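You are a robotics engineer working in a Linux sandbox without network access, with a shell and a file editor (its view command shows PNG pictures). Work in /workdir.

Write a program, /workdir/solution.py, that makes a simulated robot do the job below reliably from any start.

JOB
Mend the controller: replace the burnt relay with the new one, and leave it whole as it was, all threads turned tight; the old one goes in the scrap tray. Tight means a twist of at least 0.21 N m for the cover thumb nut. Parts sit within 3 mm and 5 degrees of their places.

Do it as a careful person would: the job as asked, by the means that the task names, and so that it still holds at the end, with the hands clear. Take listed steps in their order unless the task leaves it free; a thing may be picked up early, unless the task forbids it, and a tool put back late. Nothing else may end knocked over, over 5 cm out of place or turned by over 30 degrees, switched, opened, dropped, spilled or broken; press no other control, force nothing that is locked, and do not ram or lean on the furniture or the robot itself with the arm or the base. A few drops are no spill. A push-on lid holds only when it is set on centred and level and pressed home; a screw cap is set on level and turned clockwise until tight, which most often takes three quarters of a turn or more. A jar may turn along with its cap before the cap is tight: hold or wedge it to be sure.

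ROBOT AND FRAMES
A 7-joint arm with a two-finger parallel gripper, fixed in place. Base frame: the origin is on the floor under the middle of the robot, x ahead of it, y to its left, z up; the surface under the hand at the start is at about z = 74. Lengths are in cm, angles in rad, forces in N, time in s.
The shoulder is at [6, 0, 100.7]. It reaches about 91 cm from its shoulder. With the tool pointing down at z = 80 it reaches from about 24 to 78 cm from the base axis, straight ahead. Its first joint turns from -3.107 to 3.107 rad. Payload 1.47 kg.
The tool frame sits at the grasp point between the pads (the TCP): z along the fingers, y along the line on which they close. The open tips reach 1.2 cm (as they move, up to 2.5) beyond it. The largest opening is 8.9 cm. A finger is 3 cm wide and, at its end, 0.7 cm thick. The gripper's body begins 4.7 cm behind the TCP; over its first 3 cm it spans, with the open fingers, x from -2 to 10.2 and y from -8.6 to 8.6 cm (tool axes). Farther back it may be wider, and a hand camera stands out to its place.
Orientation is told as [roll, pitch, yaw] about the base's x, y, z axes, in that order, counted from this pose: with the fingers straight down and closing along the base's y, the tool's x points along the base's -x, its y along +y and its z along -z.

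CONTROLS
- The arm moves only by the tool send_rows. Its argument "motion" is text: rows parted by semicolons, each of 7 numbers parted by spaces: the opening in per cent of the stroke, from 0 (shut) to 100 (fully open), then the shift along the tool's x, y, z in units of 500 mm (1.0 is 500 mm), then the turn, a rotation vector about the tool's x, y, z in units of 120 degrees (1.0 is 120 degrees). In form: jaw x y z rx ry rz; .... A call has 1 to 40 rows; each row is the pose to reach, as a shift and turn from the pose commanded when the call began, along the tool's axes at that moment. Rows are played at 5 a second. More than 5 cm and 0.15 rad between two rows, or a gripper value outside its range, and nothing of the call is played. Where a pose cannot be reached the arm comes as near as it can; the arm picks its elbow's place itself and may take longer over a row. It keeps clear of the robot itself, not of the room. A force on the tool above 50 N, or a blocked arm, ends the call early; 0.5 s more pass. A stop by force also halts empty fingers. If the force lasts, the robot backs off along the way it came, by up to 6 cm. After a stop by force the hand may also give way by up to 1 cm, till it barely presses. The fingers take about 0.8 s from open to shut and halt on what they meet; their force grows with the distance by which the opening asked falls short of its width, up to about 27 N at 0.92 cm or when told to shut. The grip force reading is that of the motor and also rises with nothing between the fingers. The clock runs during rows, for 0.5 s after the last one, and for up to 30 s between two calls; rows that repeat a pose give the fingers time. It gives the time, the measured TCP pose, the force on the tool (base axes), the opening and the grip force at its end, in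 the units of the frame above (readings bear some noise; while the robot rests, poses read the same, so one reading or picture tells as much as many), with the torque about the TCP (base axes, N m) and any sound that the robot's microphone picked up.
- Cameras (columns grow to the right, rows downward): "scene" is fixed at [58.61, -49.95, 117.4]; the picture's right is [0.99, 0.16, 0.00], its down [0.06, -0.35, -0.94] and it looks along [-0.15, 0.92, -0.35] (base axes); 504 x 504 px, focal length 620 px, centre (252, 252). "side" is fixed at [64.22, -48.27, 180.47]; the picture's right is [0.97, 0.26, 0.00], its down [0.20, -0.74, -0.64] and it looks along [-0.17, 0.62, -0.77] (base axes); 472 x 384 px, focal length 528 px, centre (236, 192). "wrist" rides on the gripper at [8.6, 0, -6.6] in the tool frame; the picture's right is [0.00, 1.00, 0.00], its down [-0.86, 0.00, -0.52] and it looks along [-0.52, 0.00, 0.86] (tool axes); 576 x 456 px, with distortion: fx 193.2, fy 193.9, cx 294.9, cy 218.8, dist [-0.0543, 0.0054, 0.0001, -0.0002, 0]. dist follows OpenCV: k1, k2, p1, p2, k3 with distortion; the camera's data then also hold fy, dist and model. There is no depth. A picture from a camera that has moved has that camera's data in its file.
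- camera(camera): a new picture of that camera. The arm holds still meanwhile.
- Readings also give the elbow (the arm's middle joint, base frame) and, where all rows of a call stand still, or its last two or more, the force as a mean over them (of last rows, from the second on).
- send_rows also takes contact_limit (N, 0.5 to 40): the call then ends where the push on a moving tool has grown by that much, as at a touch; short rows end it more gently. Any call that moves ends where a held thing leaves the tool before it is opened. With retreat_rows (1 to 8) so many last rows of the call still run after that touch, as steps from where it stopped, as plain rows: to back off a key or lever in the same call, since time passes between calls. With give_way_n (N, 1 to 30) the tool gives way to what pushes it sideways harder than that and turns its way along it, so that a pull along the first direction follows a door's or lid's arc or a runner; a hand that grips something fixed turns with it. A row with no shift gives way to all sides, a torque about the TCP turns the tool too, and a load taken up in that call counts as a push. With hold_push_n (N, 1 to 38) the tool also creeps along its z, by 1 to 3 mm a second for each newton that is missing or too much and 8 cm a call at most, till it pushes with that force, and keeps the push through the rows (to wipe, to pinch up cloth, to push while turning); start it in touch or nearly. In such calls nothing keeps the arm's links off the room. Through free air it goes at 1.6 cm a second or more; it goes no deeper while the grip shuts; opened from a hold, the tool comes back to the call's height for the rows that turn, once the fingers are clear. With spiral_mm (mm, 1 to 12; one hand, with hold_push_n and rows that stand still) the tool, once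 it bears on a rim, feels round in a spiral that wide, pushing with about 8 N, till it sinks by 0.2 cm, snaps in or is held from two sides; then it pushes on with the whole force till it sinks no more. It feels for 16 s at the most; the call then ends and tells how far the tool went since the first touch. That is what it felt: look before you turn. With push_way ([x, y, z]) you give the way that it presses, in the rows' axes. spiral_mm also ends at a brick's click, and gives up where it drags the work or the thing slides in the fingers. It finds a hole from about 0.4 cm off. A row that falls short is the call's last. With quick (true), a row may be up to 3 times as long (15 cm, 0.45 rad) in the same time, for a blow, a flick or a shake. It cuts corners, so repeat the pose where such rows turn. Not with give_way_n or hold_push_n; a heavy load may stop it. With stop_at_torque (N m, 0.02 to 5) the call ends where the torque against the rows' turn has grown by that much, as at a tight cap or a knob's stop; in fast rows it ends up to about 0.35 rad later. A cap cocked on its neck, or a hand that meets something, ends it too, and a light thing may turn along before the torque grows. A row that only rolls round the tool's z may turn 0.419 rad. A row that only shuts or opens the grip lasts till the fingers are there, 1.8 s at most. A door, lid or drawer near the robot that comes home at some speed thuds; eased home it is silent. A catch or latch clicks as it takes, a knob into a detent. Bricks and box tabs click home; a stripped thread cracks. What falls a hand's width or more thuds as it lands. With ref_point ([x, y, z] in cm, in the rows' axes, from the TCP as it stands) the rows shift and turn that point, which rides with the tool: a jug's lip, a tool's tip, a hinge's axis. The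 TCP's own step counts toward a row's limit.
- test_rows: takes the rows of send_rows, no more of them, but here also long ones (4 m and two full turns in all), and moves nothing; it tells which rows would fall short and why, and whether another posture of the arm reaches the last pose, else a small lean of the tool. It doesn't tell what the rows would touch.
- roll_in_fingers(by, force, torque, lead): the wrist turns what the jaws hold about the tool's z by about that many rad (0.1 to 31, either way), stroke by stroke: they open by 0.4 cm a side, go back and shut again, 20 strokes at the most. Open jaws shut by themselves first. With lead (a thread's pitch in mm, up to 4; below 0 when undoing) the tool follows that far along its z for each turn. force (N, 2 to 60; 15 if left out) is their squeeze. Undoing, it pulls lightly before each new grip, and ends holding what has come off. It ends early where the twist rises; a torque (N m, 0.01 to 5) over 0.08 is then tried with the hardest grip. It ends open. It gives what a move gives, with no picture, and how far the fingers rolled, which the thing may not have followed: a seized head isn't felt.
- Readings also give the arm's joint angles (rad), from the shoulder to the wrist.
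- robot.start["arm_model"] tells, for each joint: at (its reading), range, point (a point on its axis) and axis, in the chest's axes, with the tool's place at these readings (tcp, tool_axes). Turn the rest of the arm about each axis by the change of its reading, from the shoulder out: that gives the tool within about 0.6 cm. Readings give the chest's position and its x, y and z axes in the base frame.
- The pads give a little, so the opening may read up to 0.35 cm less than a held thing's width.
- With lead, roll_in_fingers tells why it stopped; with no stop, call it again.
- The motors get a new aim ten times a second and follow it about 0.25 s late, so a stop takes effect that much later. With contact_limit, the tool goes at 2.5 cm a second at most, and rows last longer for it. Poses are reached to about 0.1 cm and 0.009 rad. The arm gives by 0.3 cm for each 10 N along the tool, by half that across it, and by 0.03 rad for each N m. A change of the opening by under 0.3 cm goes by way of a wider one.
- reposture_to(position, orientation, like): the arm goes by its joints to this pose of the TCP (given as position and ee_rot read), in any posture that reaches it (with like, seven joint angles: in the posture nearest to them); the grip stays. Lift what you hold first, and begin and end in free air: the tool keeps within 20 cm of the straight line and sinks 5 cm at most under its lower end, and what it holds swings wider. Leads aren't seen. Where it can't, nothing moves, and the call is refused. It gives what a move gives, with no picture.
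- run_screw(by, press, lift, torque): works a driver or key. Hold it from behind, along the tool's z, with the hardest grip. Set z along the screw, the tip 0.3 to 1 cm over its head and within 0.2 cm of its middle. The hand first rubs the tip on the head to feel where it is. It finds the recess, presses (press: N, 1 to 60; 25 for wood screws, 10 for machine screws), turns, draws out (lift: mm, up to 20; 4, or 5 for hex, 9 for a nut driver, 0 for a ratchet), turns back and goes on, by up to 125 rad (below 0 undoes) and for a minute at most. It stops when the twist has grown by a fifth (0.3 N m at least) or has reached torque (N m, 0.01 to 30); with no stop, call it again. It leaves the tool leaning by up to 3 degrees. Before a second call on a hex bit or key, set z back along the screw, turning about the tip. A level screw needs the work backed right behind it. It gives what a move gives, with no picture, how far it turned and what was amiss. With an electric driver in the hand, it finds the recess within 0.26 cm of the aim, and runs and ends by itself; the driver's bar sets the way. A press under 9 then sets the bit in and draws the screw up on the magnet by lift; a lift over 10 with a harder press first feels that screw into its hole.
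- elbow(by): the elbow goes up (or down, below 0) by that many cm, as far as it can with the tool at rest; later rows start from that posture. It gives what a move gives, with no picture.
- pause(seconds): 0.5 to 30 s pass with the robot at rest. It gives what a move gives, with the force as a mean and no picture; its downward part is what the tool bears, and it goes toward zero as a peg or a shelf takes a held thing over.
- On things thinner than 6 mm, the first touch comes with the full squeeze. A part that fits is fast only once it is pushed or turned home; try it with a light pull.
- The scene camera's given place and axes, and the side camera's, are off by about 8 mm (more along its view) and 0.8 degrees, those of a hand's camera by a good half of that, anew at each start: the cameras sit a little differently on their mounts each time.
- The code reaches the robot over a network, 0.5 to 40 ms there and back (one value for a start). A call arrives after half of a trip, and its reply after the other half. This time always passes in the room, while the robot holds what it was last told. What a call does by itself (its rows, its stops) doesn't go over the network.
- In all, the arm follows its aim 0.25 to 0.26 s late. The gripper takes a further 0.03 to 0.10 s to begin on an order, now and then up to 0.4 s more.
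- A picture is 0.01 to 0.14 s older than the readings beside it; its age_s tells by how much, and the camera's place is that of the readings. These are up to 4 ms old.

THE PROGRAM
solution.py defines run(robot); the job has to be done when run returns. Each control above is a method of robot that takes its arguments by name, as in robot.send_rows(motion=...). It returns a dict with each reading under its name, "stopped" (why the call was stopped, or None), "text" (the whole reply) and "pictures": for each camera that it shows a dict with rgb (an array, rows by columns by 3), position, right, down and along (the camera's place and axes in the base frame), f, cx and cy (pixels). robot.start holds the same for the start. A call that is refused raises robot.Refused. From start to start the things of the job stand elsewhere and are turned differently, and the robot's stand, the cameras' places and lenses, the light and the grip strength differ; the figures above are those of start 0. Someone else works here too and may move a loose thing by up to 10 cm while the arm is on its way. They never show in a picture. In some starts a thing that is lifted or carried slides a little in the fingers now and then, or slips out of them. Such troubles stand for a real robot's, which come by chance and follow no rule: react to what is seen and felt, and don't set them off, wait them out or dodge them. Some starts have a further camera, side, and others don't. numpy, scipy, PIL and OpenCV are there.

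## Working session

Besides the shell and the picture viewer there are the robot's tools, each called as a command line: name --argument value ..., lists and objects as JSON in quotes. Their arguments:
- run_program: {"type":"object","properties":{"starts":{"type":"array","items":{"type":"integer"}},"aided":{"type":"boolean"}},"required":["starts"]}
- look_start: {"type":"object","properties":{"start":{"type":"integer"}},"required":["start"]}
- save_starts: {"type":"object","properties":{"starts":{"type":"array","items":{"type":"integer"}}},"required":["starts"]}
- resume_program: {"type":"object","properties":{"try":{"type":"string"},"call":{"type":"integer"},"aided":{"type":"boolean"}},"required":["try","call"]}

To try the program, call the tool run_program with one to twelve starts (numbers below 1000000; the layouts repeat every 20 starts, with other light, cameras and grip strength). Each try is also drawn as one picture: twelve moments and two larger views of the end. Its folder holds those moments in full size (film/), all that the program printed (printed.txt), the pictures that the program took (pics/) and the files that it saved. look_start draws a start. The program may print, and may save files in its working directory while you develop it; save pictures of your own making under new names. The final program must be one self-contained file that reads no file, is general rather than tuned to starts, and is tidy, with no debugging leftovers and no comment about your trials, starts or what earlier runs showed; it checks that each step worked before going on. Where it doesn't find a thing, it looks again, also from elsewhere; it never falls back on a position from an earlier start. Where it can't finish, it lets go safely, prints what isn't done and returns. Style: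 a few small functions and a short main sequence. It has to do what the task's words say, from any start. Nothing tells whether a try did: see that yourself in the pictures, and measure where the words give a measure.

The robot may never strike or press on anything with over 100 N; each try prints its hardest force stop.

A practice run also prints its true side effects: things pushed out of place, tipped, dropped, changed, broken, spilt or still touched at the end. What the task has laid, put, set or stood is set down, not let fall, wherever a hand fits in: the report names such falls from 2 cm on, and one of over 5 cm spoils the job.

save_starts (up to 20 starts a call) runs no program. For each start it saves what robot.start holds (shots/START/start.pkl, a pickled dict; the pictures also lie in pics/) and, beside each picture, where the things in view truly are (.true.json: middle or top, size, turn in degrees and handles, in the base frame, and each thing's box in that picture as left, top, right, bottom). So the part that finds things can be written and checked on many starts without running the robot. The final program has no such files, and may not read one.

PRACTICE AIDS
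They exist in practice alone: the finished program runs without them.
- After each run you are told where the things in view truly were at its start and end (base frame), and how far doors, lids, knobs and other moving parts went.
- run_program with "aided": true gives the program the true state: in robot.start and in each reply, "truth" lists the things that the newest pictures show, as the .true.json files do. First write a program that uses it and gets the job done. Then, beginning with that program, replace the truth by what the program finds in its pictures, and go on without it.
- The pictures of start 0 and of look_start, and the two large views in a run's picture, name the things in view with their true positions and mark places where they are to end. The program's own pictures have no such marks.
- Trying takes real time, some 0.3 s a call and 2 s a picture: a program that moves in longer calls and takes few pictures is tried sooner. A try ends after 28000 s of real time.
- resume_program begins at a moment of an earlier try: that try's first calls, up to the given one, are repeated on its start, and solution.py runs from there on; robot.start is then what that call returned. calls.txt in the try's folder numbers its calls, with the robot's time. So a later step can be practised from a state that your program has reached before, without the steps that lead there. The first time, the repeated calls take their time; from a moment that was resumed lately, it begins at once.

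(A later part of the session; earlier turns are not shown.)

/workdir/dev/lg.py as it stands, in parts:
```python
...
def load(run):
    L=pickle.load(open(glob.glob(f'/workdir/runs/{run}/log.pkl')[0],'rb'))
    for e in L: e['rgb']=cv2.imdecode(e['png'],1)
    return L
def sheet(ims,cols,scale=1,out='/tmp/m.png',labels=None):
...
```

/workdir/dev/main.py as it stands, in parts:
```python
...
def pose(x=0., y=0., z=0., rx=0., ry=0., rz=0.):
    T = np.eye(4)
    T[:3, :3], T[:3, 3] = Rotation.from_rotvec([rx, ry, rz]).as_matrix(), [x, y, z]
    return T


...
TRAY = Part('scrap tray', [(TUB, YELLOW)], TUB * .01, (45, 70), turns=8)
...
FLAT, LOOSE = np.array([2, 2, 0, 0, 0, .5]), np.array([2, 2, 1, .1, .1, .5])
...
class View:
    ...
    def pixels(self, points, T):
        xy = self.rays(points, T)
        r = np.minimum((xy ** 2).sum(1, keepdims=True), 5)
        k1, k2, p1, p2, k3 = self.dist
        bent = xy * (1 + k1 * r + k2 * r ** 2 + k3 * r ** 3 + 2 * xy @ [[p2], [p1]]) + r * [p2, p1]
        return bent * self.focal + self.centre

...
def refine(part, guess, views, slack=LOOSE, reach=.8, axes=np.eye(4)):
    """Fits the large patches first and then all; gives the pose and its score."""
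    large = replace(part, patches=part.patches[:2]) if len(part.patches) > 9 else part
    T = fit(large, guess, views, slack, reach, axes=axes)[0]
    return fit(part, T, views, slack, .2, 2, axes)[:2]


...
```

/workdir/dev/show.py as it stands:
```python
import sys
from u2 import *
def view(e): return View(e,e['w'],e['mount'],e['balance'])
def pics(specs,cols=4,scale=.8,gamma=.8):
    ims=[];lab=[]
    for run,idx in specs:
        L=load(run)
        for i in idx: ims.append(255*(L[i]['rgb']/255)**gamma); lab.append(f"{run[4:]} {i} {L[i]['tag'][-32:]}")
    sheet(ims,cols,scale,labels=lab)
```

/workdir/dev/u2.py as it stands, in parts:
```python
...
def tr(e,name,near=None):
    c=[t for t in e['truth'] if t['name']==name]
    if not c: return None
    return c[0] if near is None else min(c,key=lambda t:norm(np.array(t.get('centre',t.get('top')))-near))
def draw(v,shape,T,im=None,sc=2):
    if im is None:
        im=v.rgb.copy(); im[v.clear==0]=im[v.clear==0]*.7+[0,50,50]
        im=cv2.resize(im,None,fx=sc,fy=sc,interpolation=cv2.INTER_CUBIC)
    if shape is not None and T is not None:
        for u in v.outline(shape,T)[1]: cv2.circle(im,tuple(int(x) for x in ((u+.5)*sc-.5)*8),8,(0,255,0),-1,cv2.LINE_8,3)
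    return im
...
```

```bash
cd /workdir; sed -n '283,378p;545,590p' runs/013_start18/trace.txt | grep -v PIC | cut -c1-200
```

```text
  403.0     elbow {'by': 20} [20.67  5.11 12.02  0.    0.    3.08] F [0.0, 1.4, -0.4] Mz 0.01 w 5.01 q [ 0.26 -0.19  1.11  1.33] ['out of reach, approached as far as the arm can: row 1']
  407.6    measure_case>look_from>travel>move   [ 4.96  0.62 16.25  0.   -0.   -0.42] F [-0.1, 0.1, 0.6] Mz 0.05 w 5.01 q [ 0.9  -0.45  1.09 -1.03] 
  409.1    measure_case>look_from>travel>move   [ 2.63 -0.1  16.88  0.   -0.   -0.  ] F [-0.6, 0.2, 0.4] Mz -0.02 w 5.01 q [ 0.99 -0.48  1.1  -1.38] 
  412.5    measure_case>look_from>travel>move   [-0.03 -5.49 17.04  0.   -0.   -1.57] F [0.4, -0.3, 0.2] Mz 0.01 w 5.01 q [ 0.83 -0.18  0.97  0.04] 
  412.5 * measure_case ERR [-0.03 -0.06  0.01] yaw 0.14 cpu 0.1
  416.7    find>inspect>travel>move   [  8.35 -11.01  11.99   0.     0.01   2.51] F [-0.8, -0.2, -0.7] Mz 0.01 w 5.01 q [ 0.53 -0.08  0.8   1.97] 
  418.3    find>inspect>travel>move   [16.7  -8.47 12.15  0.   -0.    2.51] F [-0.2, 1.0, 0.1] Mz 0.03 w 5.01 q [ 0.5  -0.18  0.85  1.9 ] 
  418.3 * spot new relay [18.96 -9.97  1.67  0.83 -1.66 -1.66] ERR [ 0.03 -0.01 -0.03] yaw 0.4 tilt 90/90 cpu 2.2
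  418.3 * find new relay [18.96 -9.97  1.67  0.83 -1.66 -1.66] ERR [ 0.03 -0.01 -0.03] yaw 0.4 tilt 90/90 cpu 2.3
  418.3 * free_place new relay [  7. -15.   0.   0.   0.  -0.] cpu 0.0
  422.1    stand_up>take>grasp>find>inspect>travel>move   [  8.44 -10.78  12.05   0.    -0.     2.5 ] F [-0.2, -0.5, 0.3] Mz 0.02 w 5.01 q [ 0.57 -0.09  0.79  1.99] 
  423.7    stand_up>take>grasp>find>inspect>travel>move   [16.69 -8.11 12.06  0.    0.01  2.5 ] F [-0.1, 0.4, 0.1] Mz -0.02 w 5.01 q [ 0.48 -0.18  0.86  1.91] 
  423.7 * spot new relay [18.97 -9.95  1.67  0.84 -1.66 -1.66] ERR [ 0.03  0.   -0.03] yaw 0.6 tilt 90/90 cpu 2.4
  423.7 * find new relay [18.97 -9.95  1.67  0.84 -1.66 -1.66] ERR [ 0.03  0.   -0.03] yaw 0.6 tilt 90/90 cpu 2.4
  427.3    stand_up>take>grasp>travel>move   [16.56 -8.29 12.03 -0.01  0.    2.5 ] F [0.0, -0.5, 0.2] Mz 0.03 w 4.32 q [ 0.48 -0.18  0.85  1.91] 
  428.4    stand_up>take>grasp>settle   [16.64 -8.33 12.13 -0.01  0.    2.5 ] F [0.0, 0.1, -0.1] Mz -0.02 w 4.32 q [ 0.48 -0.18  0.86  1.91] 
  429.5    stand_up>take>grasp>settle   [16.64 -8.2  12.05  0.01 -0.    2.5 ] F [-0.1, 0.1, 0.6] Mz -0.02 w 4.32 q [ 0.48 -0.17  0.85  1.9 ] 
  433.9    stand_up>take>grasp>move  {'contact_limit': 4} [16.76 -8.3   3.44  0.    0.    2.51] F [0.2, 0.6, 0.6] Mz 0.0 w 4.32 q [ 0.42 -0.31  0.66  1.99] 
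  435.0    stand_up>take>grasp>settle   [16.69 -8.24  3.44  0.    0.    2.51] F [-0.1, 0.3, -0.3] Mz 0.01 w 4.32 q [ 0.42 -0.31  0.66  1.99] 
  436.4    stand_up>take>grasp>fingers   [16.65 -8.21  3.45  0.    0.    2.51] F [-0.6, 0.3, 0.3] Mz -0.03 w 2.81 q [ 0.42 -0.31  0.66  1.99] 
  436.4 * grasp new relay held [-2.89  0.01 -1.78  1.21  1.21  1.21] cpu 2.5
  438.6    stand_up>take>lift>rise>move  {'contact_limit': 30} [16.67 -8.2   5.84  0.    0.    2.51] F [-0.8, -0.5, -0.2] Mz 0.03 w 2.81 q [ 0.44 -0.27  0.71  1.96] 
  438.6    test_rows would fall short: row 5 (row 5: joint 7 at its end (1 is at the shoulder); short by 0.1 cm and 0.367 rad; another posture of the arm reaches the last 
  440.3    stand_up>put>carry>travel>rise>move   [16.65 -8.09 13.22  0.    0.    2.51] F [-0.3, 0.0, -0.4] Mz -0.01 w 2.81 q [ 0.48 -0.16  0.89  1.89] 
  445.3    stand_up>put>carry>travel>move   [  6.89 -15.03  12.91  -0.    -0.    -1.08] F [-0.7, 0.5, -0.4] Mz -0.04 w 2.81 q [ 0.68  0.06  0.79 -0.82] 
  445.3 * has_slid False [0.72 0.73] new relay held [-2.89  0.01 -1.78  1.21  1.21  1.21] ERR [-0.03 -0.03  0.03] yaw -0.7 tilt 90/90 cpu 0.3
  449.1    stand_up>put>lower>move  {'contact_limit': 4} [  6.93 -15.03   6.22   0.    -0.    -1.07] F [0.1, -0.1, -0.9] Mz 0.04 w 2.81 q [ 0.75 -0.18  0.58 -0.66] 
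  450.3    stand_up>put>lower>settle   [  6.95 -15.03   6.23   0.    -0.    -1.07] F [-0.2, 0.1, -0.7] Mz -0.01 w 2.81 q [ 0.75 -0.18  0.58 -0.66] 
  451.4    stand_up>put>lower>settle   [  6.98 -14.93   6.32  -0.01  -0.    -1.08] F [0.8, 0.1, -1.5] Mz 0.01 w 2.81 q [ 0.75 -0.18  0.6  -0.65] 
  452.5    stand_up>put>lower>settle   [  7.12 -15.01   6.2    0.    -0.    -1.08] F [0.3, -0.6, -0.2] Mz -0.05 w 2.81 q [ 0.75 -0.18  0.58 -0.65] 
  453.6    stand_up>put>lower>settle   [  7.07 -15.07   6.21  -0.     0.    -1.07] F [0.1, -0.3, -0.3] Mz -0.02 w 2.81 q [ 0.75 -0.18  0.59 -0.66] 
  454.8    stand_up>put>lower>settle   [  6.91 -14.96   6.29  -0.     0.    -1.07] F [0.3, -0.2, -0.3] Mz 0.02 w 2.81 q [ 0.75 -0.18  0.59 -0.65] 
  455.9    stand_up>put>lower>settle   [  7.03 -14.93   6.28  -0.     0.    -1.07] F [0.2, 0.0, -0.3] Mz 0.02 w 2.81 q [ 0.75 -0.18  0.59 -0.65] 
  459.2    stand_up>put>lower>rise>move  {'contact_limit': 3.5} [  7.01 -14.93   3.45  -0.     0.    -1.07] F [-0.1, -0.8, 0.1] Mz 0.03 w 2.81 q [ 0.69 -0.31  0.52 -0.56] ['stopped in row 14: the forc
  460.3    stand_up>put>let_go>fingers   [  7.01 -14.93   3.45  -0.     0.    -1.07] F [0.1, -0.2, 0.0] Mz 0.0 w 4.21 q [ 0.69 -0.31  0.52 -0.56] 
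  462.4    stand_up>put>let_go>rise>move   [  7.01 -14.96   6.47  -0.     0.    -1.07] F [0.1, -0.3, -0.4] Mz -0.01 w 4.21 q [ 0.75 -0.17  0.6  -0.66] 
  463.9    stand_up>put>let_go>travel>rise>move   [  6.96 -15.02  11.96  -0.     0.    -1.07] F [-0.2, 0.5, -0.7] Mz 0.0 w 4.21 q [ 0.78  0.04  0.76 -0.82] 
  465.1    stand_up>put>let_go>travel>move   [  7.02 -14.93  12.05  -0.     0.    -1.07] F [0.3, 0.2, 1.1] Mz 0.02 w 4.21 q [ 0.78  0.04  0.77 -0.82] 
  465.1 * put  cpu 0.4
  469.6    stand_up>take>grasp>find>inspect>travel>move   [ -0.46 -14.    12.04  -0.    -0.     2.47] F [0.0, 0.3, 0.2] Mz -0.01 w 5.01 q [1.06 0.11 0.77 2.06] 
  471.2    stand_up>take>grasp>find>inspect>travel>move   [ -1.51 -13.88  12.07  -0.    -0.     2.07] F [-0.2, 0.4, 1.0] Mz -0.03 w 5.01 q [1.1  0.12 0.77 2.48] 
  472.7    stand_up>take>grasp>find>inspect>travel>move   [  6.88 -14.91  12.23  -0.    -0.     2.07] F [-0.5, -0.4, 0.3] Mz 0.01 w 5.01 q [0.98 0.07 0.77 2.31] 
  472.7 * spot new relay [  5.64 -12.35   1.67   1.53   0.39   0.39] ERR [ 0.04  0.05 -0.03] yaw -0.0 tilt 90/90 cpu 2.8
  472.7 * find new relay [  5.64 -12.35   1.67   1.53   0.39   0.39] ERR [ 0.04  0.05 -0.03] yaw -0.0 tilt 90/90 cpu 2.9
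  472.7    test_rows would fall short: row 5 (row 5: joint 7 at its end (1 is at the shoulder); short by 0.3 cm and 0.838 rad; another posture of the arm reaches the last 
  472.7 !! grasp the new relay is out of reach
  476.6    let_go>fingers   [  6.86 -14.91  12.23  -0.    -0.     2.07] F [0.7, -0.2, -0.6] Mz -0.03 w 5.01 q [0.98 0.07 0.77 2.31] 
  478.7    let_go>rise>move   [  7.   -14.97  15.15  -0.    -0.     2.07] F [-0.3, -0.6, 0.8] Mz 0.01 w 5.01 q [0.94 0.15 0.87 2.24] 
  479.9    let_go>travel>move   [  7.   -14.98  15.14  -0.    -0.     2.07] F [-0.5, -0.6, 0.2] Mz 0.01 w 5.01 q [0.94 0.15 0.87 2.24] 
  481.2    rise>move   [  7.07 -15.14  21.02   0.01  -0.     2.07] F [0.5, -0.2, -0.9] Mz 0.01 w 5.01 q [0.89 0.26 1.06 2.15] 
  482.2     elbow {'by': 20} [  7.08 -15.13  20.99   0.01  -0.     2.07] F [0.4, -0.5, 0.9] Mz -0.01 w 5.01 q [0.61 0.15 1.04 2.24] ['out of reach, approached as far as the arm can: row 1']
  486.8    measure_case>look_from>travel>move   [ 4.07 -5.25 18.46 -0.   -0.01 -1.49] F [0.3, -0.4, 0.6] Mz 0.0 w 5.01 q [ 0.65 -0.13  1.02 -0.15] 
  489.9    measure_case>look_from>travel>move   [ 2.56  0.06 16.88 -0.   -0.01  0.  ] F [0.6, 0.4, 1.2] Mz -0.02 w 5.01 q [ 0.84 -0.38  1.08 -1.45] 
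  493.3    measure_case>look_from>travel>move   [ 0.12 -5.63 17.01 -0.    0.   -1.57] F [-0.1, -0.4, 0.2] Mz 0.01 w 5.01 q [ 0.66 -0.12  0.96 -0.01] 
  493.3 * measure_case ERR [-0.04 -0.06  0.01] yaw 0.15 cpu 0.1
  498.1    find>inspect>travel>move   [ -1.6  -13.89  12.1   -0.    -0.     2.07] F [0.4, -0.1, -0.9] Mz 0.0 w 5.01 q [0.57 0.04 0.76 2.54] 
  499.7    find>inspect>travel>move   [  7.06 -14.7   12.11  -0.    -0.     2.07] F [-0.1, -0.6, -0.5] Mz 0.03 w 5.01 q [0.46 0.02 0.77 2.34] 
  499.7 * spot new relay [  5.62 -12.34   1.67   1.53   0.4    0.4 ] ERR [ 0.03  0.05 -0.03] yaw 0.2 tilt 90/90 cpu 2.8
  499.7 * find new relay [  5.62 -12.34   1.67   1.53   0.4    0.4 ] ERR [ 0.03  0.05 -0.03] yaw 0.2 tilt 90/90 cpu 2.9
  499.7 * free_place new relay [  7. -15.   0.   0.   0.  -0.] cpu 0.0
  504.1    stand_up>take>grasp>find>inspect>travel>move   [ -1.6  -14.07  11.93  -0.    -0.     2.07] F [-0.4, 0.2, -0.9] Mz 0.01 w 5.01 q [0.57 0.04 0.76 2.53] 
  505.7    stand_up>take>grasp>find>inspect>travel>move   [  7.24 -14.86  12.13   0.     0.     2.08] F [0.8, -0.3, -0.7] Mz -0.01 w 5.01 q [0.45 0.02 0.77 2.32] 
  505.7 * spot new relay [  5.65 -12.34   1.67   1.53   0.39   0.39] ERR [ 0.05  0.05 -0.03] yaw -0.1 tilt 90/90 cpu 2.6
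  505.7 * find new relay [  5.65 -12.34   1.67   1.53   0.39   0.39] ERR [ 0.05  0.05 -0.03] yaw -0.1 tilt 90/90 cpu 2.7
  509.5    stand_up>take>grasp>travel>move   [  7.01 -14.87  12.01   0.     0.     2.07] F [0.1, -0.7, -0.9] Mz 0.02 w 4.28 q [0.45 0.02 0.76 2.33] 
  513.9    stand_up>take>grasp>move  {'contact_limit': 4} [  6.98 -14.82   3.53   0.     0.     2.07] F [-0.2, -0.6, -0.2] Mz -0.02 w 4.28 q [ 0.47 -0.19  0.51  2.49] 
  515.0    stand_up>take>grasp>settle   [  6.97 -14.81   3.43   0.     0.     2.07] F [-1.1, -0.1, 0.1] Mz 0.0 w 4.28 q [ 0.47 -0.19  0.51  2.49] 
  516.1    stand_up>take>grasp>settle   [  7.   -14.94   3.46   0.     0.     2.07] F [0.1, 0.4, 0.2] Mz -0.03 w 4.28 q [ 0.47 -0.19  0.51  2.49] 
  517.2    stand_up>take>grasp>settle   [  7.07 -14.87   3.36   0.     0.     2.07] F [-0.6, 0.5, 1.0] Mz -0.03 w 4.28 q [ 0.46 -0.19  0.51  2.5 ] 
  518.6    stand_up>take>grasp>fingers   [  7.07 -14.87   3.37   0.     0.     2.07] F [-0.6, -0.4, 0.4] Mz 0.02 w 2.79 q [ 0.46 -0.19  0.51  2.5 ] 
  518.6 * grasp new relay held [ 2.9   0.02 -1.7   1.21 -1.21 -1.2 ] cpu 2.8
  520.8    stand_up>take>lift>rise>move  {'contact_limit': 30} [  7.   -14.92   5.85   0.     0.     2.07] F [-0.3, 0.0, 0.7] Mz -0.02 w 2.79 q [ 0.49 -0.11  0.58  2.44] 
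  520.8    test_rows would fall short: row 4, 5 (row 4: joint 7 at its end (1 is at the shoulder); short by 0.2 cm and 1.03 rad; another posture of the arm reaches the las
  520.8    test_rows would fall short: row 5 (row 5: joint 7 at its end (1 is at the shoulder); short by 0.1 cm and 0.838 rad; another posture of the arm reaches the last 
  520.8    test_rows would fall short: row 4, 5 (row 4: joint 7 at its end (1 is at the shoulder); short by 0.1 cm and 0.89 rad; another posture of the arm reaches the las
  520.8 !! put the new relay is out of reach
  520.8 * free_place new relay [  7. -15.   0.   0.   0.  -0.] cpu 0.0
  522.6    lay_aside>put>carry>travel>rise>move   [  6.98 -14.94  12.97   0.    -0.     2.07] F [0.1, -0.1, -0.9] Mz 0.02 w 2.79 q [0.51 0.04 0.79 2.33] 
  523.7    lay_aside>put>carry>travel>move   [  7.   -15.06  13.04   0.    -0.     2.07] F [0.0, 0.5, -0.6] Mz 0.02 w 2.79 q [0.5  0.04 0.79 2.33] 
  750.0    stand_up>take>grasp>settle   [  6.94 -14.9    3.39   0.     0.     1.68] F [-0.3, 0.4, 0.4] Mz -0.02 w 4.28 q [-0.04  0.02  0.5   2.73] 
  751.5    stand_up>take>grasp>fingers   [  6.95 -14.9    3.41   0.     0.     1.68] F [0.6, 0.6, 0.5] Mz 0.01 w 2.8 q [-0.04  0.02  0.5   2.73] 
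  751.5 * grasp new relay held [ 2.86 -0.   -1.74  1.21 -1.21 -1.21] cpu 6.6
  753.6    stand_up>take>lift>rise>move  {'contact_limit': 30} [  7.02 -14.96   5.84   0.     0.     1.68] F [-0.5, -0.3, -0.7] Mz 0.03 w 2.8 q [-0.04  0.01  0.57  2.74] 
  753.6    test_rows would fall short: row 5, 6 (row 5: joint 7 at its end (1 is at the shoulder); short by 0.0 cm and 0.873 rad; another posture of the arm reaches the la
  755.4    stand_up>put>carry>travel>rise>move   [  6.93 -14.89  13.01   0.     0.     1.68] F [0.3, -0.2, -1.1] Mz 0.0 w 2.8 q [-0.04 -0.    0.79  2.75] 
  757.3    stand_up>put>carry>travel>move   [  7.01 -15.04  13.01   0.     0.     2.31] F [-0.1, 0.7, -0.3] Mz -0.01 w 2.8 q [-0.04 -0.    0.79  2.12] 
  757.3 * has_slid False [0.71 0.78] new relay held [ 2.86 -0.   -1.74  1.21 -1.21 -1.21] ERR [ 0.03  0.   -0.03] yaw 0.6 tilt 90/90 cpu 0.6
  761.6    stand_up>put>lower>move  {'contact_limit': 4} [  7.03 -14.92   6.18  -0.    -0.01   2.32] F [-0.5, -0.8, -0.5] Mz 0.0 w 2.8 q [-0.04  0.01  0.57  2.1 ] 
  762.8    stand_up>put>lower>settle   [  6.97 -14.98   6.26  -0.     0.01   2.31] F [0.9, -0.9, -0.3] Mz 0.01 w 2.8 q [-0.04  0.01  0.59  2.11] 
  766.0    stand_up>put>lower>rise>move  {'contact_limit': 3.5} [  6.97 -14.97   3.42   0.     0.     2.31] F [0.1, -0.1, -0.1] Mz -0.02 w 2.8 q [-0.04  0.02  0.5   2.1 ] ['stopped in row 14: the forc
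  767.3    stand_up>put>let_go>fingers   [  6.97 -14.97   3.42   0.     0.     2.31] F [0.4, 0.6, -0.4] Mz 0.01 w 4.19 q [-0.04  0.02  0.5   2.1 ] 
  769.5    stand_up>put>let_go>rise>move   [  6.89 -14.95   6.44   0.     0.     2.31] F [0.2, 0.7, 0.1] Mz -0.01 w 4.19 q [-0.04  0.01  0.59  2.11] 
  771.0    stand_up>put>let_go>travel>rise>move   [  6.85 -14.97  12.     0.     0.     2.31] F [1.0, 0.3, 0.7] Mz -0.01 w 4.19 q [-0.03  0.    0.76  2.12] 
  772.1    stand_up>put>let_go>travel>move   [  6.9  -14.9   12.14   0.     0.     2.31] F [-0.1, -0.3, -0.2] Mz 0.03 w 4.19 q [-0.03  0.    0.77  2.12] 
  772.1 * put  cpu 0.7
  773.7    stand_up>take>grasp>find>inspect>travel>move   [ -1.54 -16.21  12.06  -0.    -0.01   2.32] F [0.8, -0.3, -0.3] Mz 0.02 w 5.02 q [0.08 0.01 0.75 2.31] 
  775.3    stand_up>take>grasp>find>inspect>travel>move   [  6.95 -14.93  12.03  -0.     0.     2.32] F [0.0, 0.2, 0.1] Mz 0.02 w 5.02 q [-0.02 -0.    0.77  2.11] 
  775.3 * spot new relay [  5.04 -12.84   1.67   1.49   0.58   0.58] ERR [-0.01  0.09 -0.03] yaw 0.5 tilt 90/90 cpu 5.6
  775.3 * find new relay [  5.04 -12.84   1.67   1.49   0.58   0.58] ERR [-0.01  0.09 -0.03] yaw 0.5 tilt 90/90 cpu 6.0
  786.1    stand_up>take>grasp>travel>move   [  7.86 -15.91  12.28   0.6    0.44  -1.8 ] F [-0.6, 0.6, -0.8] Mz 0.0 w 4.28 q [-0.6  -2.52 -0.09  2.34] 
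  789.1    stand_up>take>grasp>travel>move   [  8.32 -16.35  12.32   0.4    0.9   -0.77] F [0.1, 0.2, 1.1] Mz -0.01 w 4.28 q [-1.9  -3.08 -0.6   1.49] 
  790.2    stand_up>take>grasp>settle   [  8.25 -16.3   12.33   0.4    0.9   -0.76] F [0.2, -0.4, 0.6] Mz 0.02 w 4.28 q [-1.93 -3.03 -0.6   1.44] 
  794.9    stand_up>take>grasp>move  {'contact_limit': 4} [  8.22 -16.3    3.     0.4    0.9   -0.76] F [0.3, 0.0, 0.1] Mz -0.02 w 4.28 q [-2.31 -2.69 -0.53  0.9 ] 
  796.4    stand_up>take>grasp>fingers   [  8.22 -16.3    3.02   0.4    0.9   -0.76] F [-0.4, -0.7, 0.9] Mz 0.01 w 2.8 q [-2.31 -2.69 -0.53  0.9 ] 
  796.4 * grasp new relay held [-1.59  0.01 -4.62  0.48  0.48  1.52] cpu 6.2
  798.5    stand_up>take>lift>rise>move  {'contact_limit': 30} [  8.2  -16.25   5.5    0.4    0.9   -0.76] F [0.5, -0.4, -0.3] Mz -0.02 w 2.8 q [-2.28 -2.66 -0.56  0.92] 
  798.5    test_rows would fall short: row 2, 3, 4, 5 (row 2: joint 1, 5 at its end (1 is at the shoulder); short by 0.3 cm and 0.297 rad; another posture of the arm reach
  798.5    test_rows would fall short: row 2, 3 (row 2: joint 1, 5 at its end (1 is at the shoulder); short by 0.8 cm and 0.419 rad; another posture of the arm reaches the
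  798.5    test_rows would fall short: row 2, 3, 4 (row 2: joint 1, 5 at its end (1 is at the shoulder); short by 0.3 cm and 0.209 rad; another posture of the arm reaches 
  798.5    test_rows would fall short: row 2, 3, 4 (row 2: joint 1, 5 at its end (1 is at the shoulder); short by 0.3 cm and 0.367 rad; another posture of the arm reaches 
  798.5    test_rows would fall short: row 2, 3 (row 2: joint 1, 5 at its end (1 is at the shoulder); short by 0.8 cm and 0.419 rad; another posture of the arm reaches the
  798.5    test_rows would fall short: row 1, 2 (row 1: joint 1, 5 at its end (1 is at the shoulder); short by 0.3 cm and 0.105 rad; another posture of the arm reaches the
  798.5    test_rows would fall short: row 2, 3, 4 (row 2: joint 1, 5 at its end (1 is at the shoulder); short by 0.3 cm and 0.209 rad; another posture of the arm reaches 
  798.5 !! put the new relay is out of reach
  798.5 * free_place new relay [  7. -15.   0.   0.   0.  -0.] cpu 0.0
  800.5    lay_aside>put>carry>travel>rise>move   [  8.23 -16.34  12.44   0.4    0.9   -0.76] F [1.0, -0.7, -1.3] Mz 0.02 w 2.8 q [-2.19 -2.58 -0.67  1.  ] 
  802.2    lay_aside>put>carry>travel>move   [  8.73 -15.63  12.71   0.17   0.95  -0.33] F [0.0, 0.2, 0.0] Mz 0.01 w 2.8 q [-2.35 -2.84 -1.12  1.05] 
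  802.2 * has_slid False [0.75 0.78] new relay held [-1.59  0.01 -4.62  0.48  0.48  1.52] ERR [-0.   -0.02 -0.03] yaw -0.4 tilt 90/90 cpu 0.6
  806.5    lay_aside>put>lower>move  {'contact_limit': 4} [  8.64 -15.62   5.93   0.17   0.95  -0.32] F [0.5, 0.2, -0.9] Mz -0.01 w 2.8 q [-2.41 -2.89 -1.05  0.98] 
```

```bash
cd /workdir/dev; export OMP_NUM_THREADS=1; grep -n "PIC\|!!\|=====" ../runs/013_start16/trace.txt | sed -n '36,60p' | cut -c1-140; python -c "
from show import *
L=load('013_start16')
for i in (33,36,37,38):
    print(i,[ (t['name'],t.get('centre'),t.get('tilt'),t.get('yaw')) for t in L[i]['truth'] if 'burnt' in t['name']])
pics([('013_start16',[32,36,37,38]),('013_start6',[113,114,115,116])],cols=4,scale=.85,gamma=.7)"
```

```text
242:  366.1    PIC 28 scrap>measure_case>look_from>look
244:  369.5    PIC 29 scrap>measure_case>look_from>look
247:  373.0    PIC 30 scrap>find>inspect>look
249:  374.6    PIC 31 scrap>find>inspect>look
254:  381.3    PIC 32 scrap>take>grasp>find>measure_case>look_from>look
256:  384.7    PIC 33 scrap>take>grasp>find>measure_case>look_from>look
278:  414.6    PIC 34 scrap>find>inspect>look
280:  416.2    PIC 35 scrap>find>inspect>look
284:  420.1    PIC 36 scrap>take>grasp>find>look_from>look
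287:  432.7    PIC 37 scrap>take>grasp>find>inspect>look
289:  434.3    PIC 38 scrap>take>grasp>find>inspect>look
291:  434.3    PIC 39 scrap>take>grasp>find>look
294:  449.9    PIC 40 scrap>take>grasp>find>inspect>look
296:  451.5    PIC 41 scrap>take>grasp>find>inspect>look
298:  451.5    PIC 42 scrap>take>grasp>find>look
301:  459.3    PIC 43 scrap>take>grasp>find>look_from>look
304:  465.0    PIC 44 scrap>take>grasp>find>inspect>look
306:  466.6    PIC 45 scrap>take>grasp>find>inspect>look
308:  466.6    PIC 46 scrap>take>grasp>find>look
311:  486.6    PIC 47 scrap>take>grasp>find>look_from>look
314:  490.9    PIC 48 scrap>take>grasp>find>inspect>look
316:  492.6    PIC 49 scrap>take>grasp>find>inspect>look
319:  497.5    PIC 50 scrap>take>grasp>find>inspect>look
321:  499.1    PIC 51 scrap>take>grasp>find>inspect>look
323:  499.1    PIC 52 scrap>take>grasp>find>look
33 [('burnt relay', [37.1, 31.8, 77.8], 0, -45.0)]
36 [('burnt relay', [35.9, 32.8, 78.8], 103, 135.0)]
37 [('burnt relay', [35.9, 32.8, 78.8], 103, 135.0)]
38 [('burnt relay', [35.9, 32.8, 78.8], 103, 135.0)]
```

View /tmp/m.png

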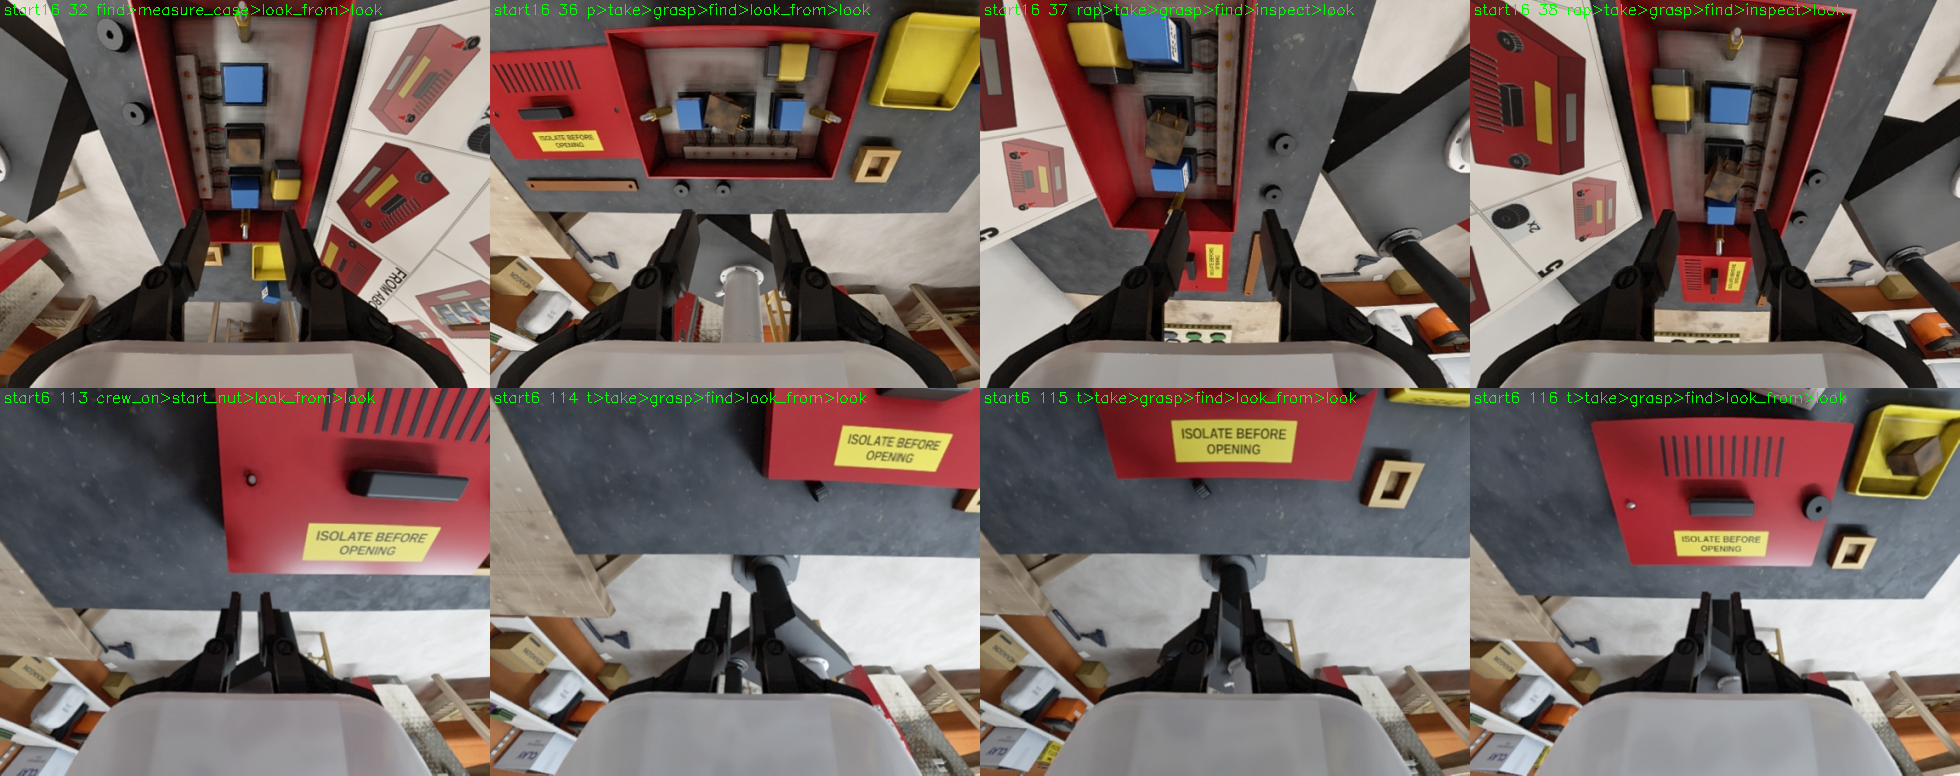

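```bash
cd /workdir/dev; export OMP_NUM_THREADS=1; cat > /tmp/a.py <<'E'
from show import *
ims=[];lab=[]
for run,pick in [('013_start16',[36,37,38]),('013_start0',None),('013_start2',None),('013_start3',None),('013_start4',None),('013_start5',None),('013_start7',None),('013_start9',None),('013_start13',None),('013_start18',None)]:
    L=load(run)
    if pick is None: pick=[[i for i,e in enumerate(L) if e['tag'].startswith('scrap>measure_case')][0]]
    for i in pick:
        v=view(L[i]); t=tr(L[i],'burnt relay'); u=v.pixels(np.array([t['centre']]),np.eye(4))[0].astype(int)
        h,s,val=cv2.split(cv2.cvtColor(v.rgb,cv2.COLOR_RGB2HSV))
        R,G,B=cv2.split(v.rgb+3)
        m=(h>14)&(h<42)&(s>.18)
        sl=np.s_[max(0,u[1]-75):u[1]+75,max(0,u[0]-75):u[0]+75]
        ims+= [(255*(v.rgb/255)**.6)[sl],m[sl]*255.]; lab+=[run[4:],'']
sheet(ims,8,1.55,labels=lab)
E
PYTHONPATH=. python /tmp/a.py
```

```text
Traceback (most recent call last):
  File "/tmp/a.py", line 1, in <module>
    from show import *
  File "/workdir/dev/show.py", line 2, in <module>
    from u2 import *
  File "/workdir/dev/u2.py", line 3, in <module>
    from main import *
  File "/workdir/dev/main.py", line 9, in <module>
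    import cv2
ModuleNotFoundError: No module named 'cv2'
```

View /tmp/m.png

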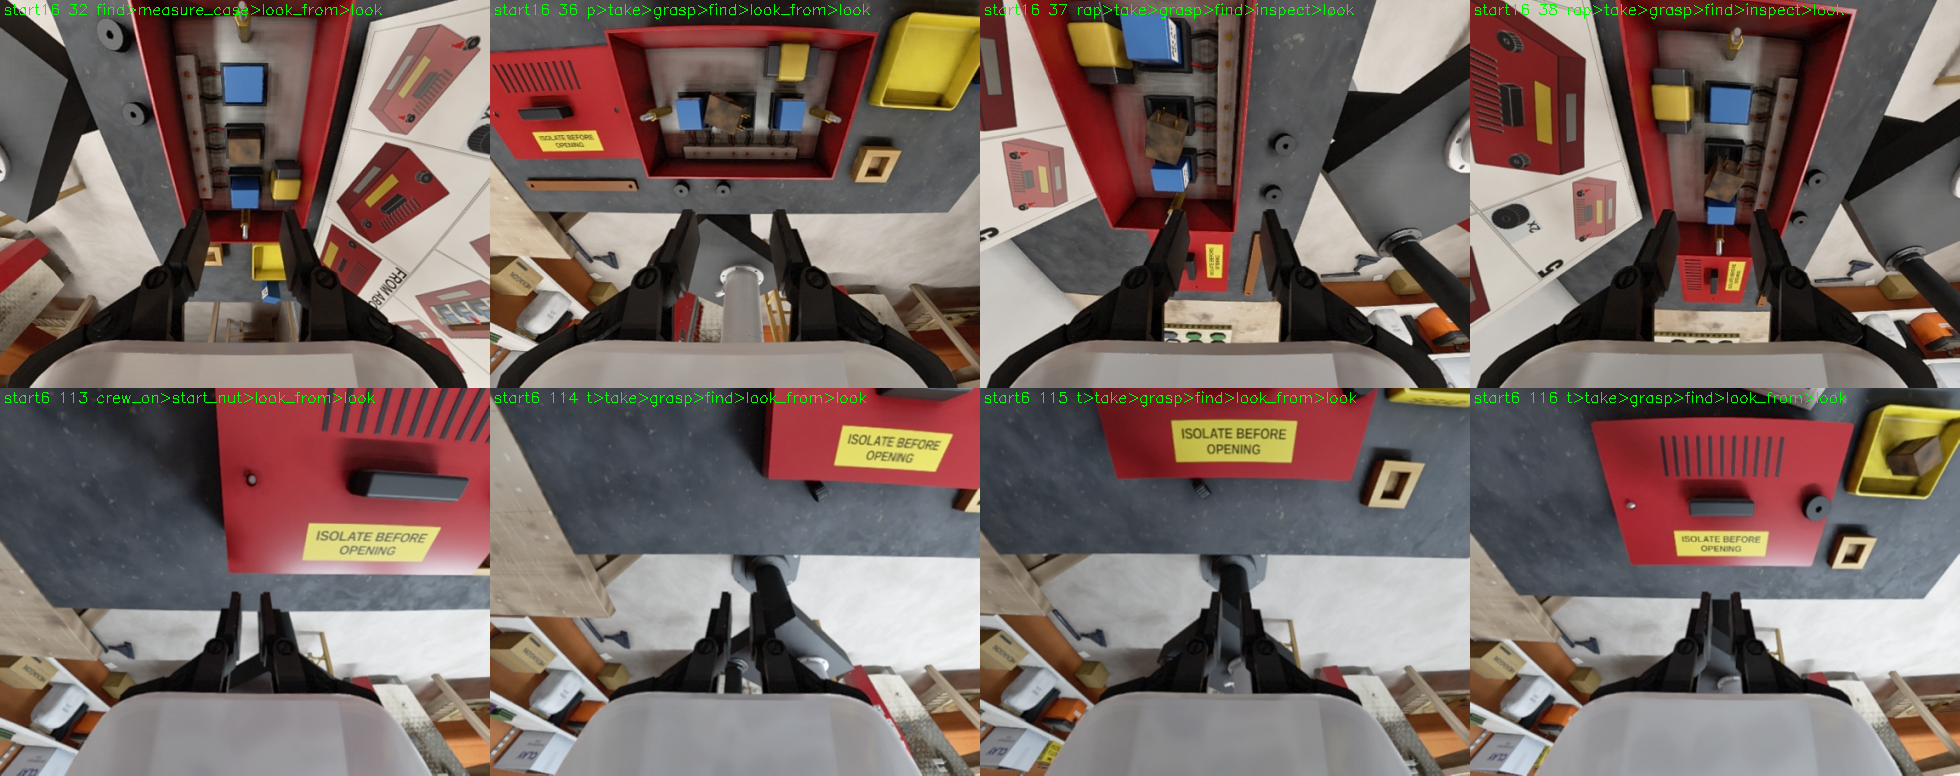

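```bash
cd /workdir/dev; export OMP_NUM_THREADS=1; cp /tmp/a.py a.py; python a.py && echo ok
```

```text
ok
```

View /tmp/m.png

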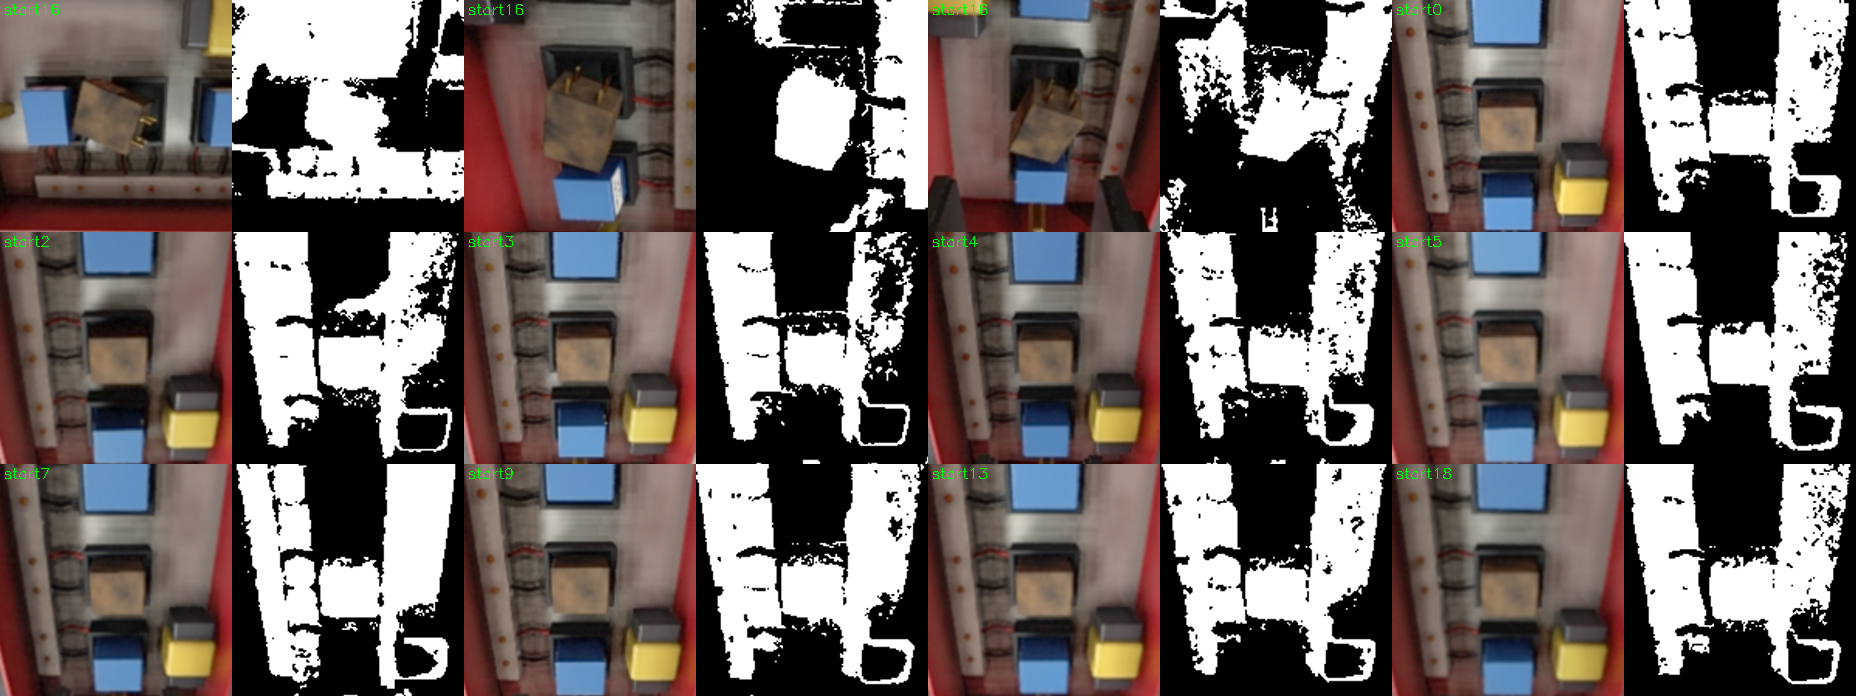

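```bash
cd /workdir/dev; export OMP_NUM_THREADS=1; python - <<'E'
s=open('a.py').read()
s=s.replace("m=(h>14)&(h<42)&(s>.18)","a=np.log(G/B);b=np.log(R/G);m=np.clip((a-.15)/.3,0,1)*(b>.45*a)*(b<2*a); print(run,i,v.rgb[u[1]-3:u[1]+3,u[0]-3:u[0]+3].mean((0,1)),L[i]['balance'])")
open('a.py','w').write(s)
E
python a.py
```

```text
013_start16 36 [58.165 44.371 32.277] [0.995 1.011 0.994]
013_start16 37 [66.099 46.995 30.694] [0.995 1.011 0.994]
013_start16 38 [49.211 37.931 28.509] [0.995 1.011 0.994]
013_start0 26 [97.814 74.048 54.561] [1.107 1.025 0.892]
013_start2 26 [79.027 59.679 43.402] [1.072 1.013 0.926]
013_start3 26 [94.255 71.092 51.806] [1.022 1.012 0.967]
013_start4 26 [74.762 54.769 39.828] [1.06  1.01  0.937]
013_start5 30 [97.764 74.253 56.638] [1.171 0.994 0.877]
013_start7 27 [83.744 62.283 45.656] [1.134 1.016 0.881]
013_start9 26 [83.859 63.441 46.647] [1.062 1.019 0.928]
013_start13 26 [93.31  70.68  51.688] [1.094 1.036 0.893]
013_start18 26 [81.23  61.477 44.749] [1.026 1.01  0.966]
```

View /tmp/m.png

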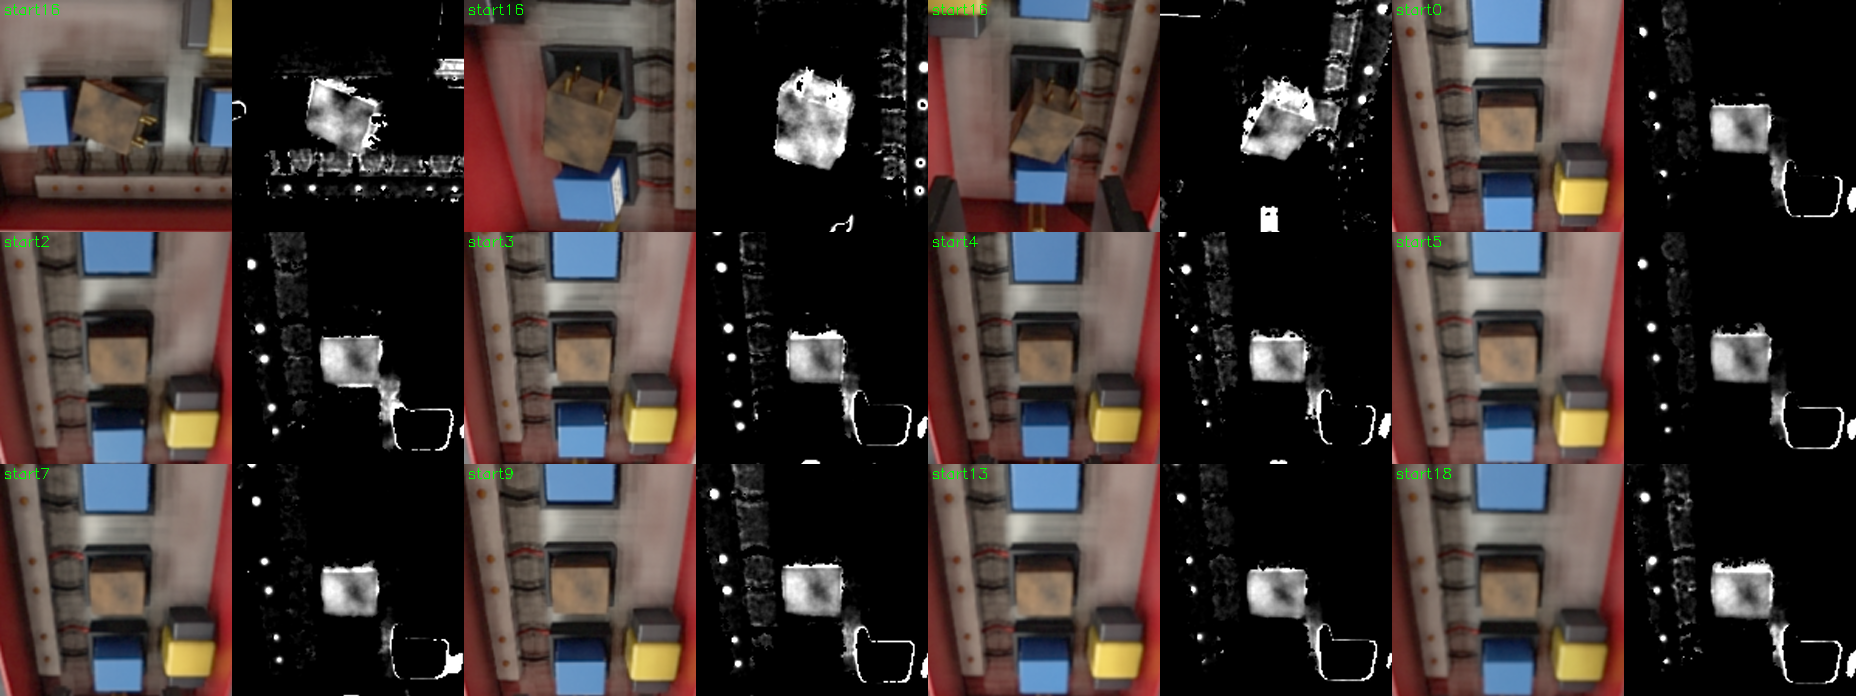

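```bash
cd /workdir; grep -n -B4 "!! grasp" runs/013_start5/trace.txt | grep "contact_limit\|find " | cut -c1-260; for s in 2 7 9 5; do echo == $s; grep "PIC" runs/013_start$s/trace.txt | awk '{print $4}' | sort | uniq -c | sort -rn | head -3; grep "\* confirm\|!!" runs/013_start$s/trace.txt | awk '{ if ($0 !~ /cpu 0\.[0-3]$/) print}' | cut -c1-200; done
```

```text
509-  639.6    start_nut>take>grasp>move  {'contact_limit': 4} [ -3.04 -14.18   2.7    0.    -0.     1.2 ] F [0.1, -0.3, 0.6] Mz -0.02 w 4.37 q [ 0.32 -0.07  0.42 -2.5 ] 
535-  671.3    start_nut>take>grasp>move  {'contact_limit': 4} [ -1.85 -11.33   8.52   0.    -0.     0.63] F [-1.8, -1.4, 2.3] Mz 0.07 w 4.37 q [ 0.24  0.01  0.64 -2.02] ['stopped in row 11: the force on the tool changed by as much as was asked; the commanded 
555-  691.8 * find right thumb nut [ -1.74 -11.29   0.     0.     0.     2.73] ERR [-0.03 -0.08  0.  ] yaw -80.2 tilt 0/0 cpu 0.8
557-  696.5    start_nut>take>grasp>move  {'contact_limit': 4} [ -1.75 -11.3    9.51   0.    -0.     2.73] F [0.3, -0.8, 0.0] Mz -0.02 w 4.37 q [0.43 0.03 0.67 2.14] ['stopped in row 9: the force on the tool changed by as much as was asked; the commanded pos']
578-  720.3 * find right thumb nut [ -1.83 -11.3    0.     0.     0.     2.73] ERR [-0.12 -0.09  0.  ] yaw -80.5 tilt 0/0 cpu 1.1
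581-  726.4    start_nut>take>grasp>move  {'contact_limit': 4} [ -2.05 -11.27   9.18   0.01  -0.    -0.42] F [-1.2, 0.4, 0.6] Mz -0.01 w 4.37 q [ 0.17  0.    0.66 -0.96] ['stopped in row 10: the force on the tool changed by as much as was asked; the commanded 
== 2
     22 scrap>find>inspect>look
      9 scrap>find>look_from>look
      9 scrap>find>look
== 7
     22 scrap>find>inspect>look
      9 scrap>find>look_from>look
      8 scrap>find>look
== 9
     20 scrap>find>inspect>look
      8 scrap>find>look
      5 find_controller>calibrate
== 5
     22 scrap>find>inspect>look
     12 screw_on>start_nut>take>grasp>find>inspect>look
     12 screw_on>start_nut>measure_case>look_from>look
  259.3 * confirm True left thumb nut [-10.92 -13.64   0.    -0.    -0.     1.54] ERR [ 0.01 -0.1   0.  ] yaw 71.1 tilt 0/0 cpu 0.4
  640.7 !! grasp the right thumb nut has moved
  671.3 !! grasp something is in the way of the right thumb nut
  696.5 !! grasp something is in the way of the right thumb nut
  726.4 !! grasp something is in the way of the right thumb nut
```

```bash
cd /workdir/dev; export OMP_NUM_THREADS=1; cat > a.py <<'E'
from show import *
ims=[];lab=[]
for run in ['013_start8','013_start2','013_start7']:
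    L=load(run)
    for i in [i for i,e in enumerate(L) if e['tag'].startswith('scrap>find>inspect')][:2]:
        v=view(L[i]); t=tr(L[i],'scrap tray'); 
        if not ims: print(t)
        c=t.get('centre',t.get('top')); T=pose(*c[:2],L[i]['case'][2,3],rz=np.radians(t['yaw']))
        u=v.pixels(np.array([c]),np.eye(4))[0].astype(int)*2
        im=draw(v,TRAY,T); im=np.pad(im,((260,260),(260,260),(0,0)))[u[1]:u[1]+520,u[0]:u[0]+520]
        ims.append(255*(im/255)**.8); lab.append(f'{run} {i} {refine(TRAY,T,[v],FLAT,.3)[1]:.2f}')
sheet(ims,3,1.1,labels=lab)
E
python a.py
```

```text
{'name': 'scrap tray', 'top': [69.7, 14.8, 74.4], 'size': [10.8, 8.8], 'yaw': -45.0}/workdir/dev/a.py:11: RuntimeWarning: invalid value encountered in power
  ims.append(255*(im/255)**.8); lab.append(f'{run} {i} {refine(TRAY,T,[v],FLAT,.3)[1]:.2f}')
/workdir/dev/lg.py:10: RuntimeWarning: invalid value encountered in cast
  i=cv2.resize(np.ascontiguousarray(np.clip(i,0,255).astype(np.uint8)[:,:,::-1]),None,fx=scale,fy=scale,interpolation=cv2.INTER_CUBIC if scale>1 else cv2.INTER_AREA)
```

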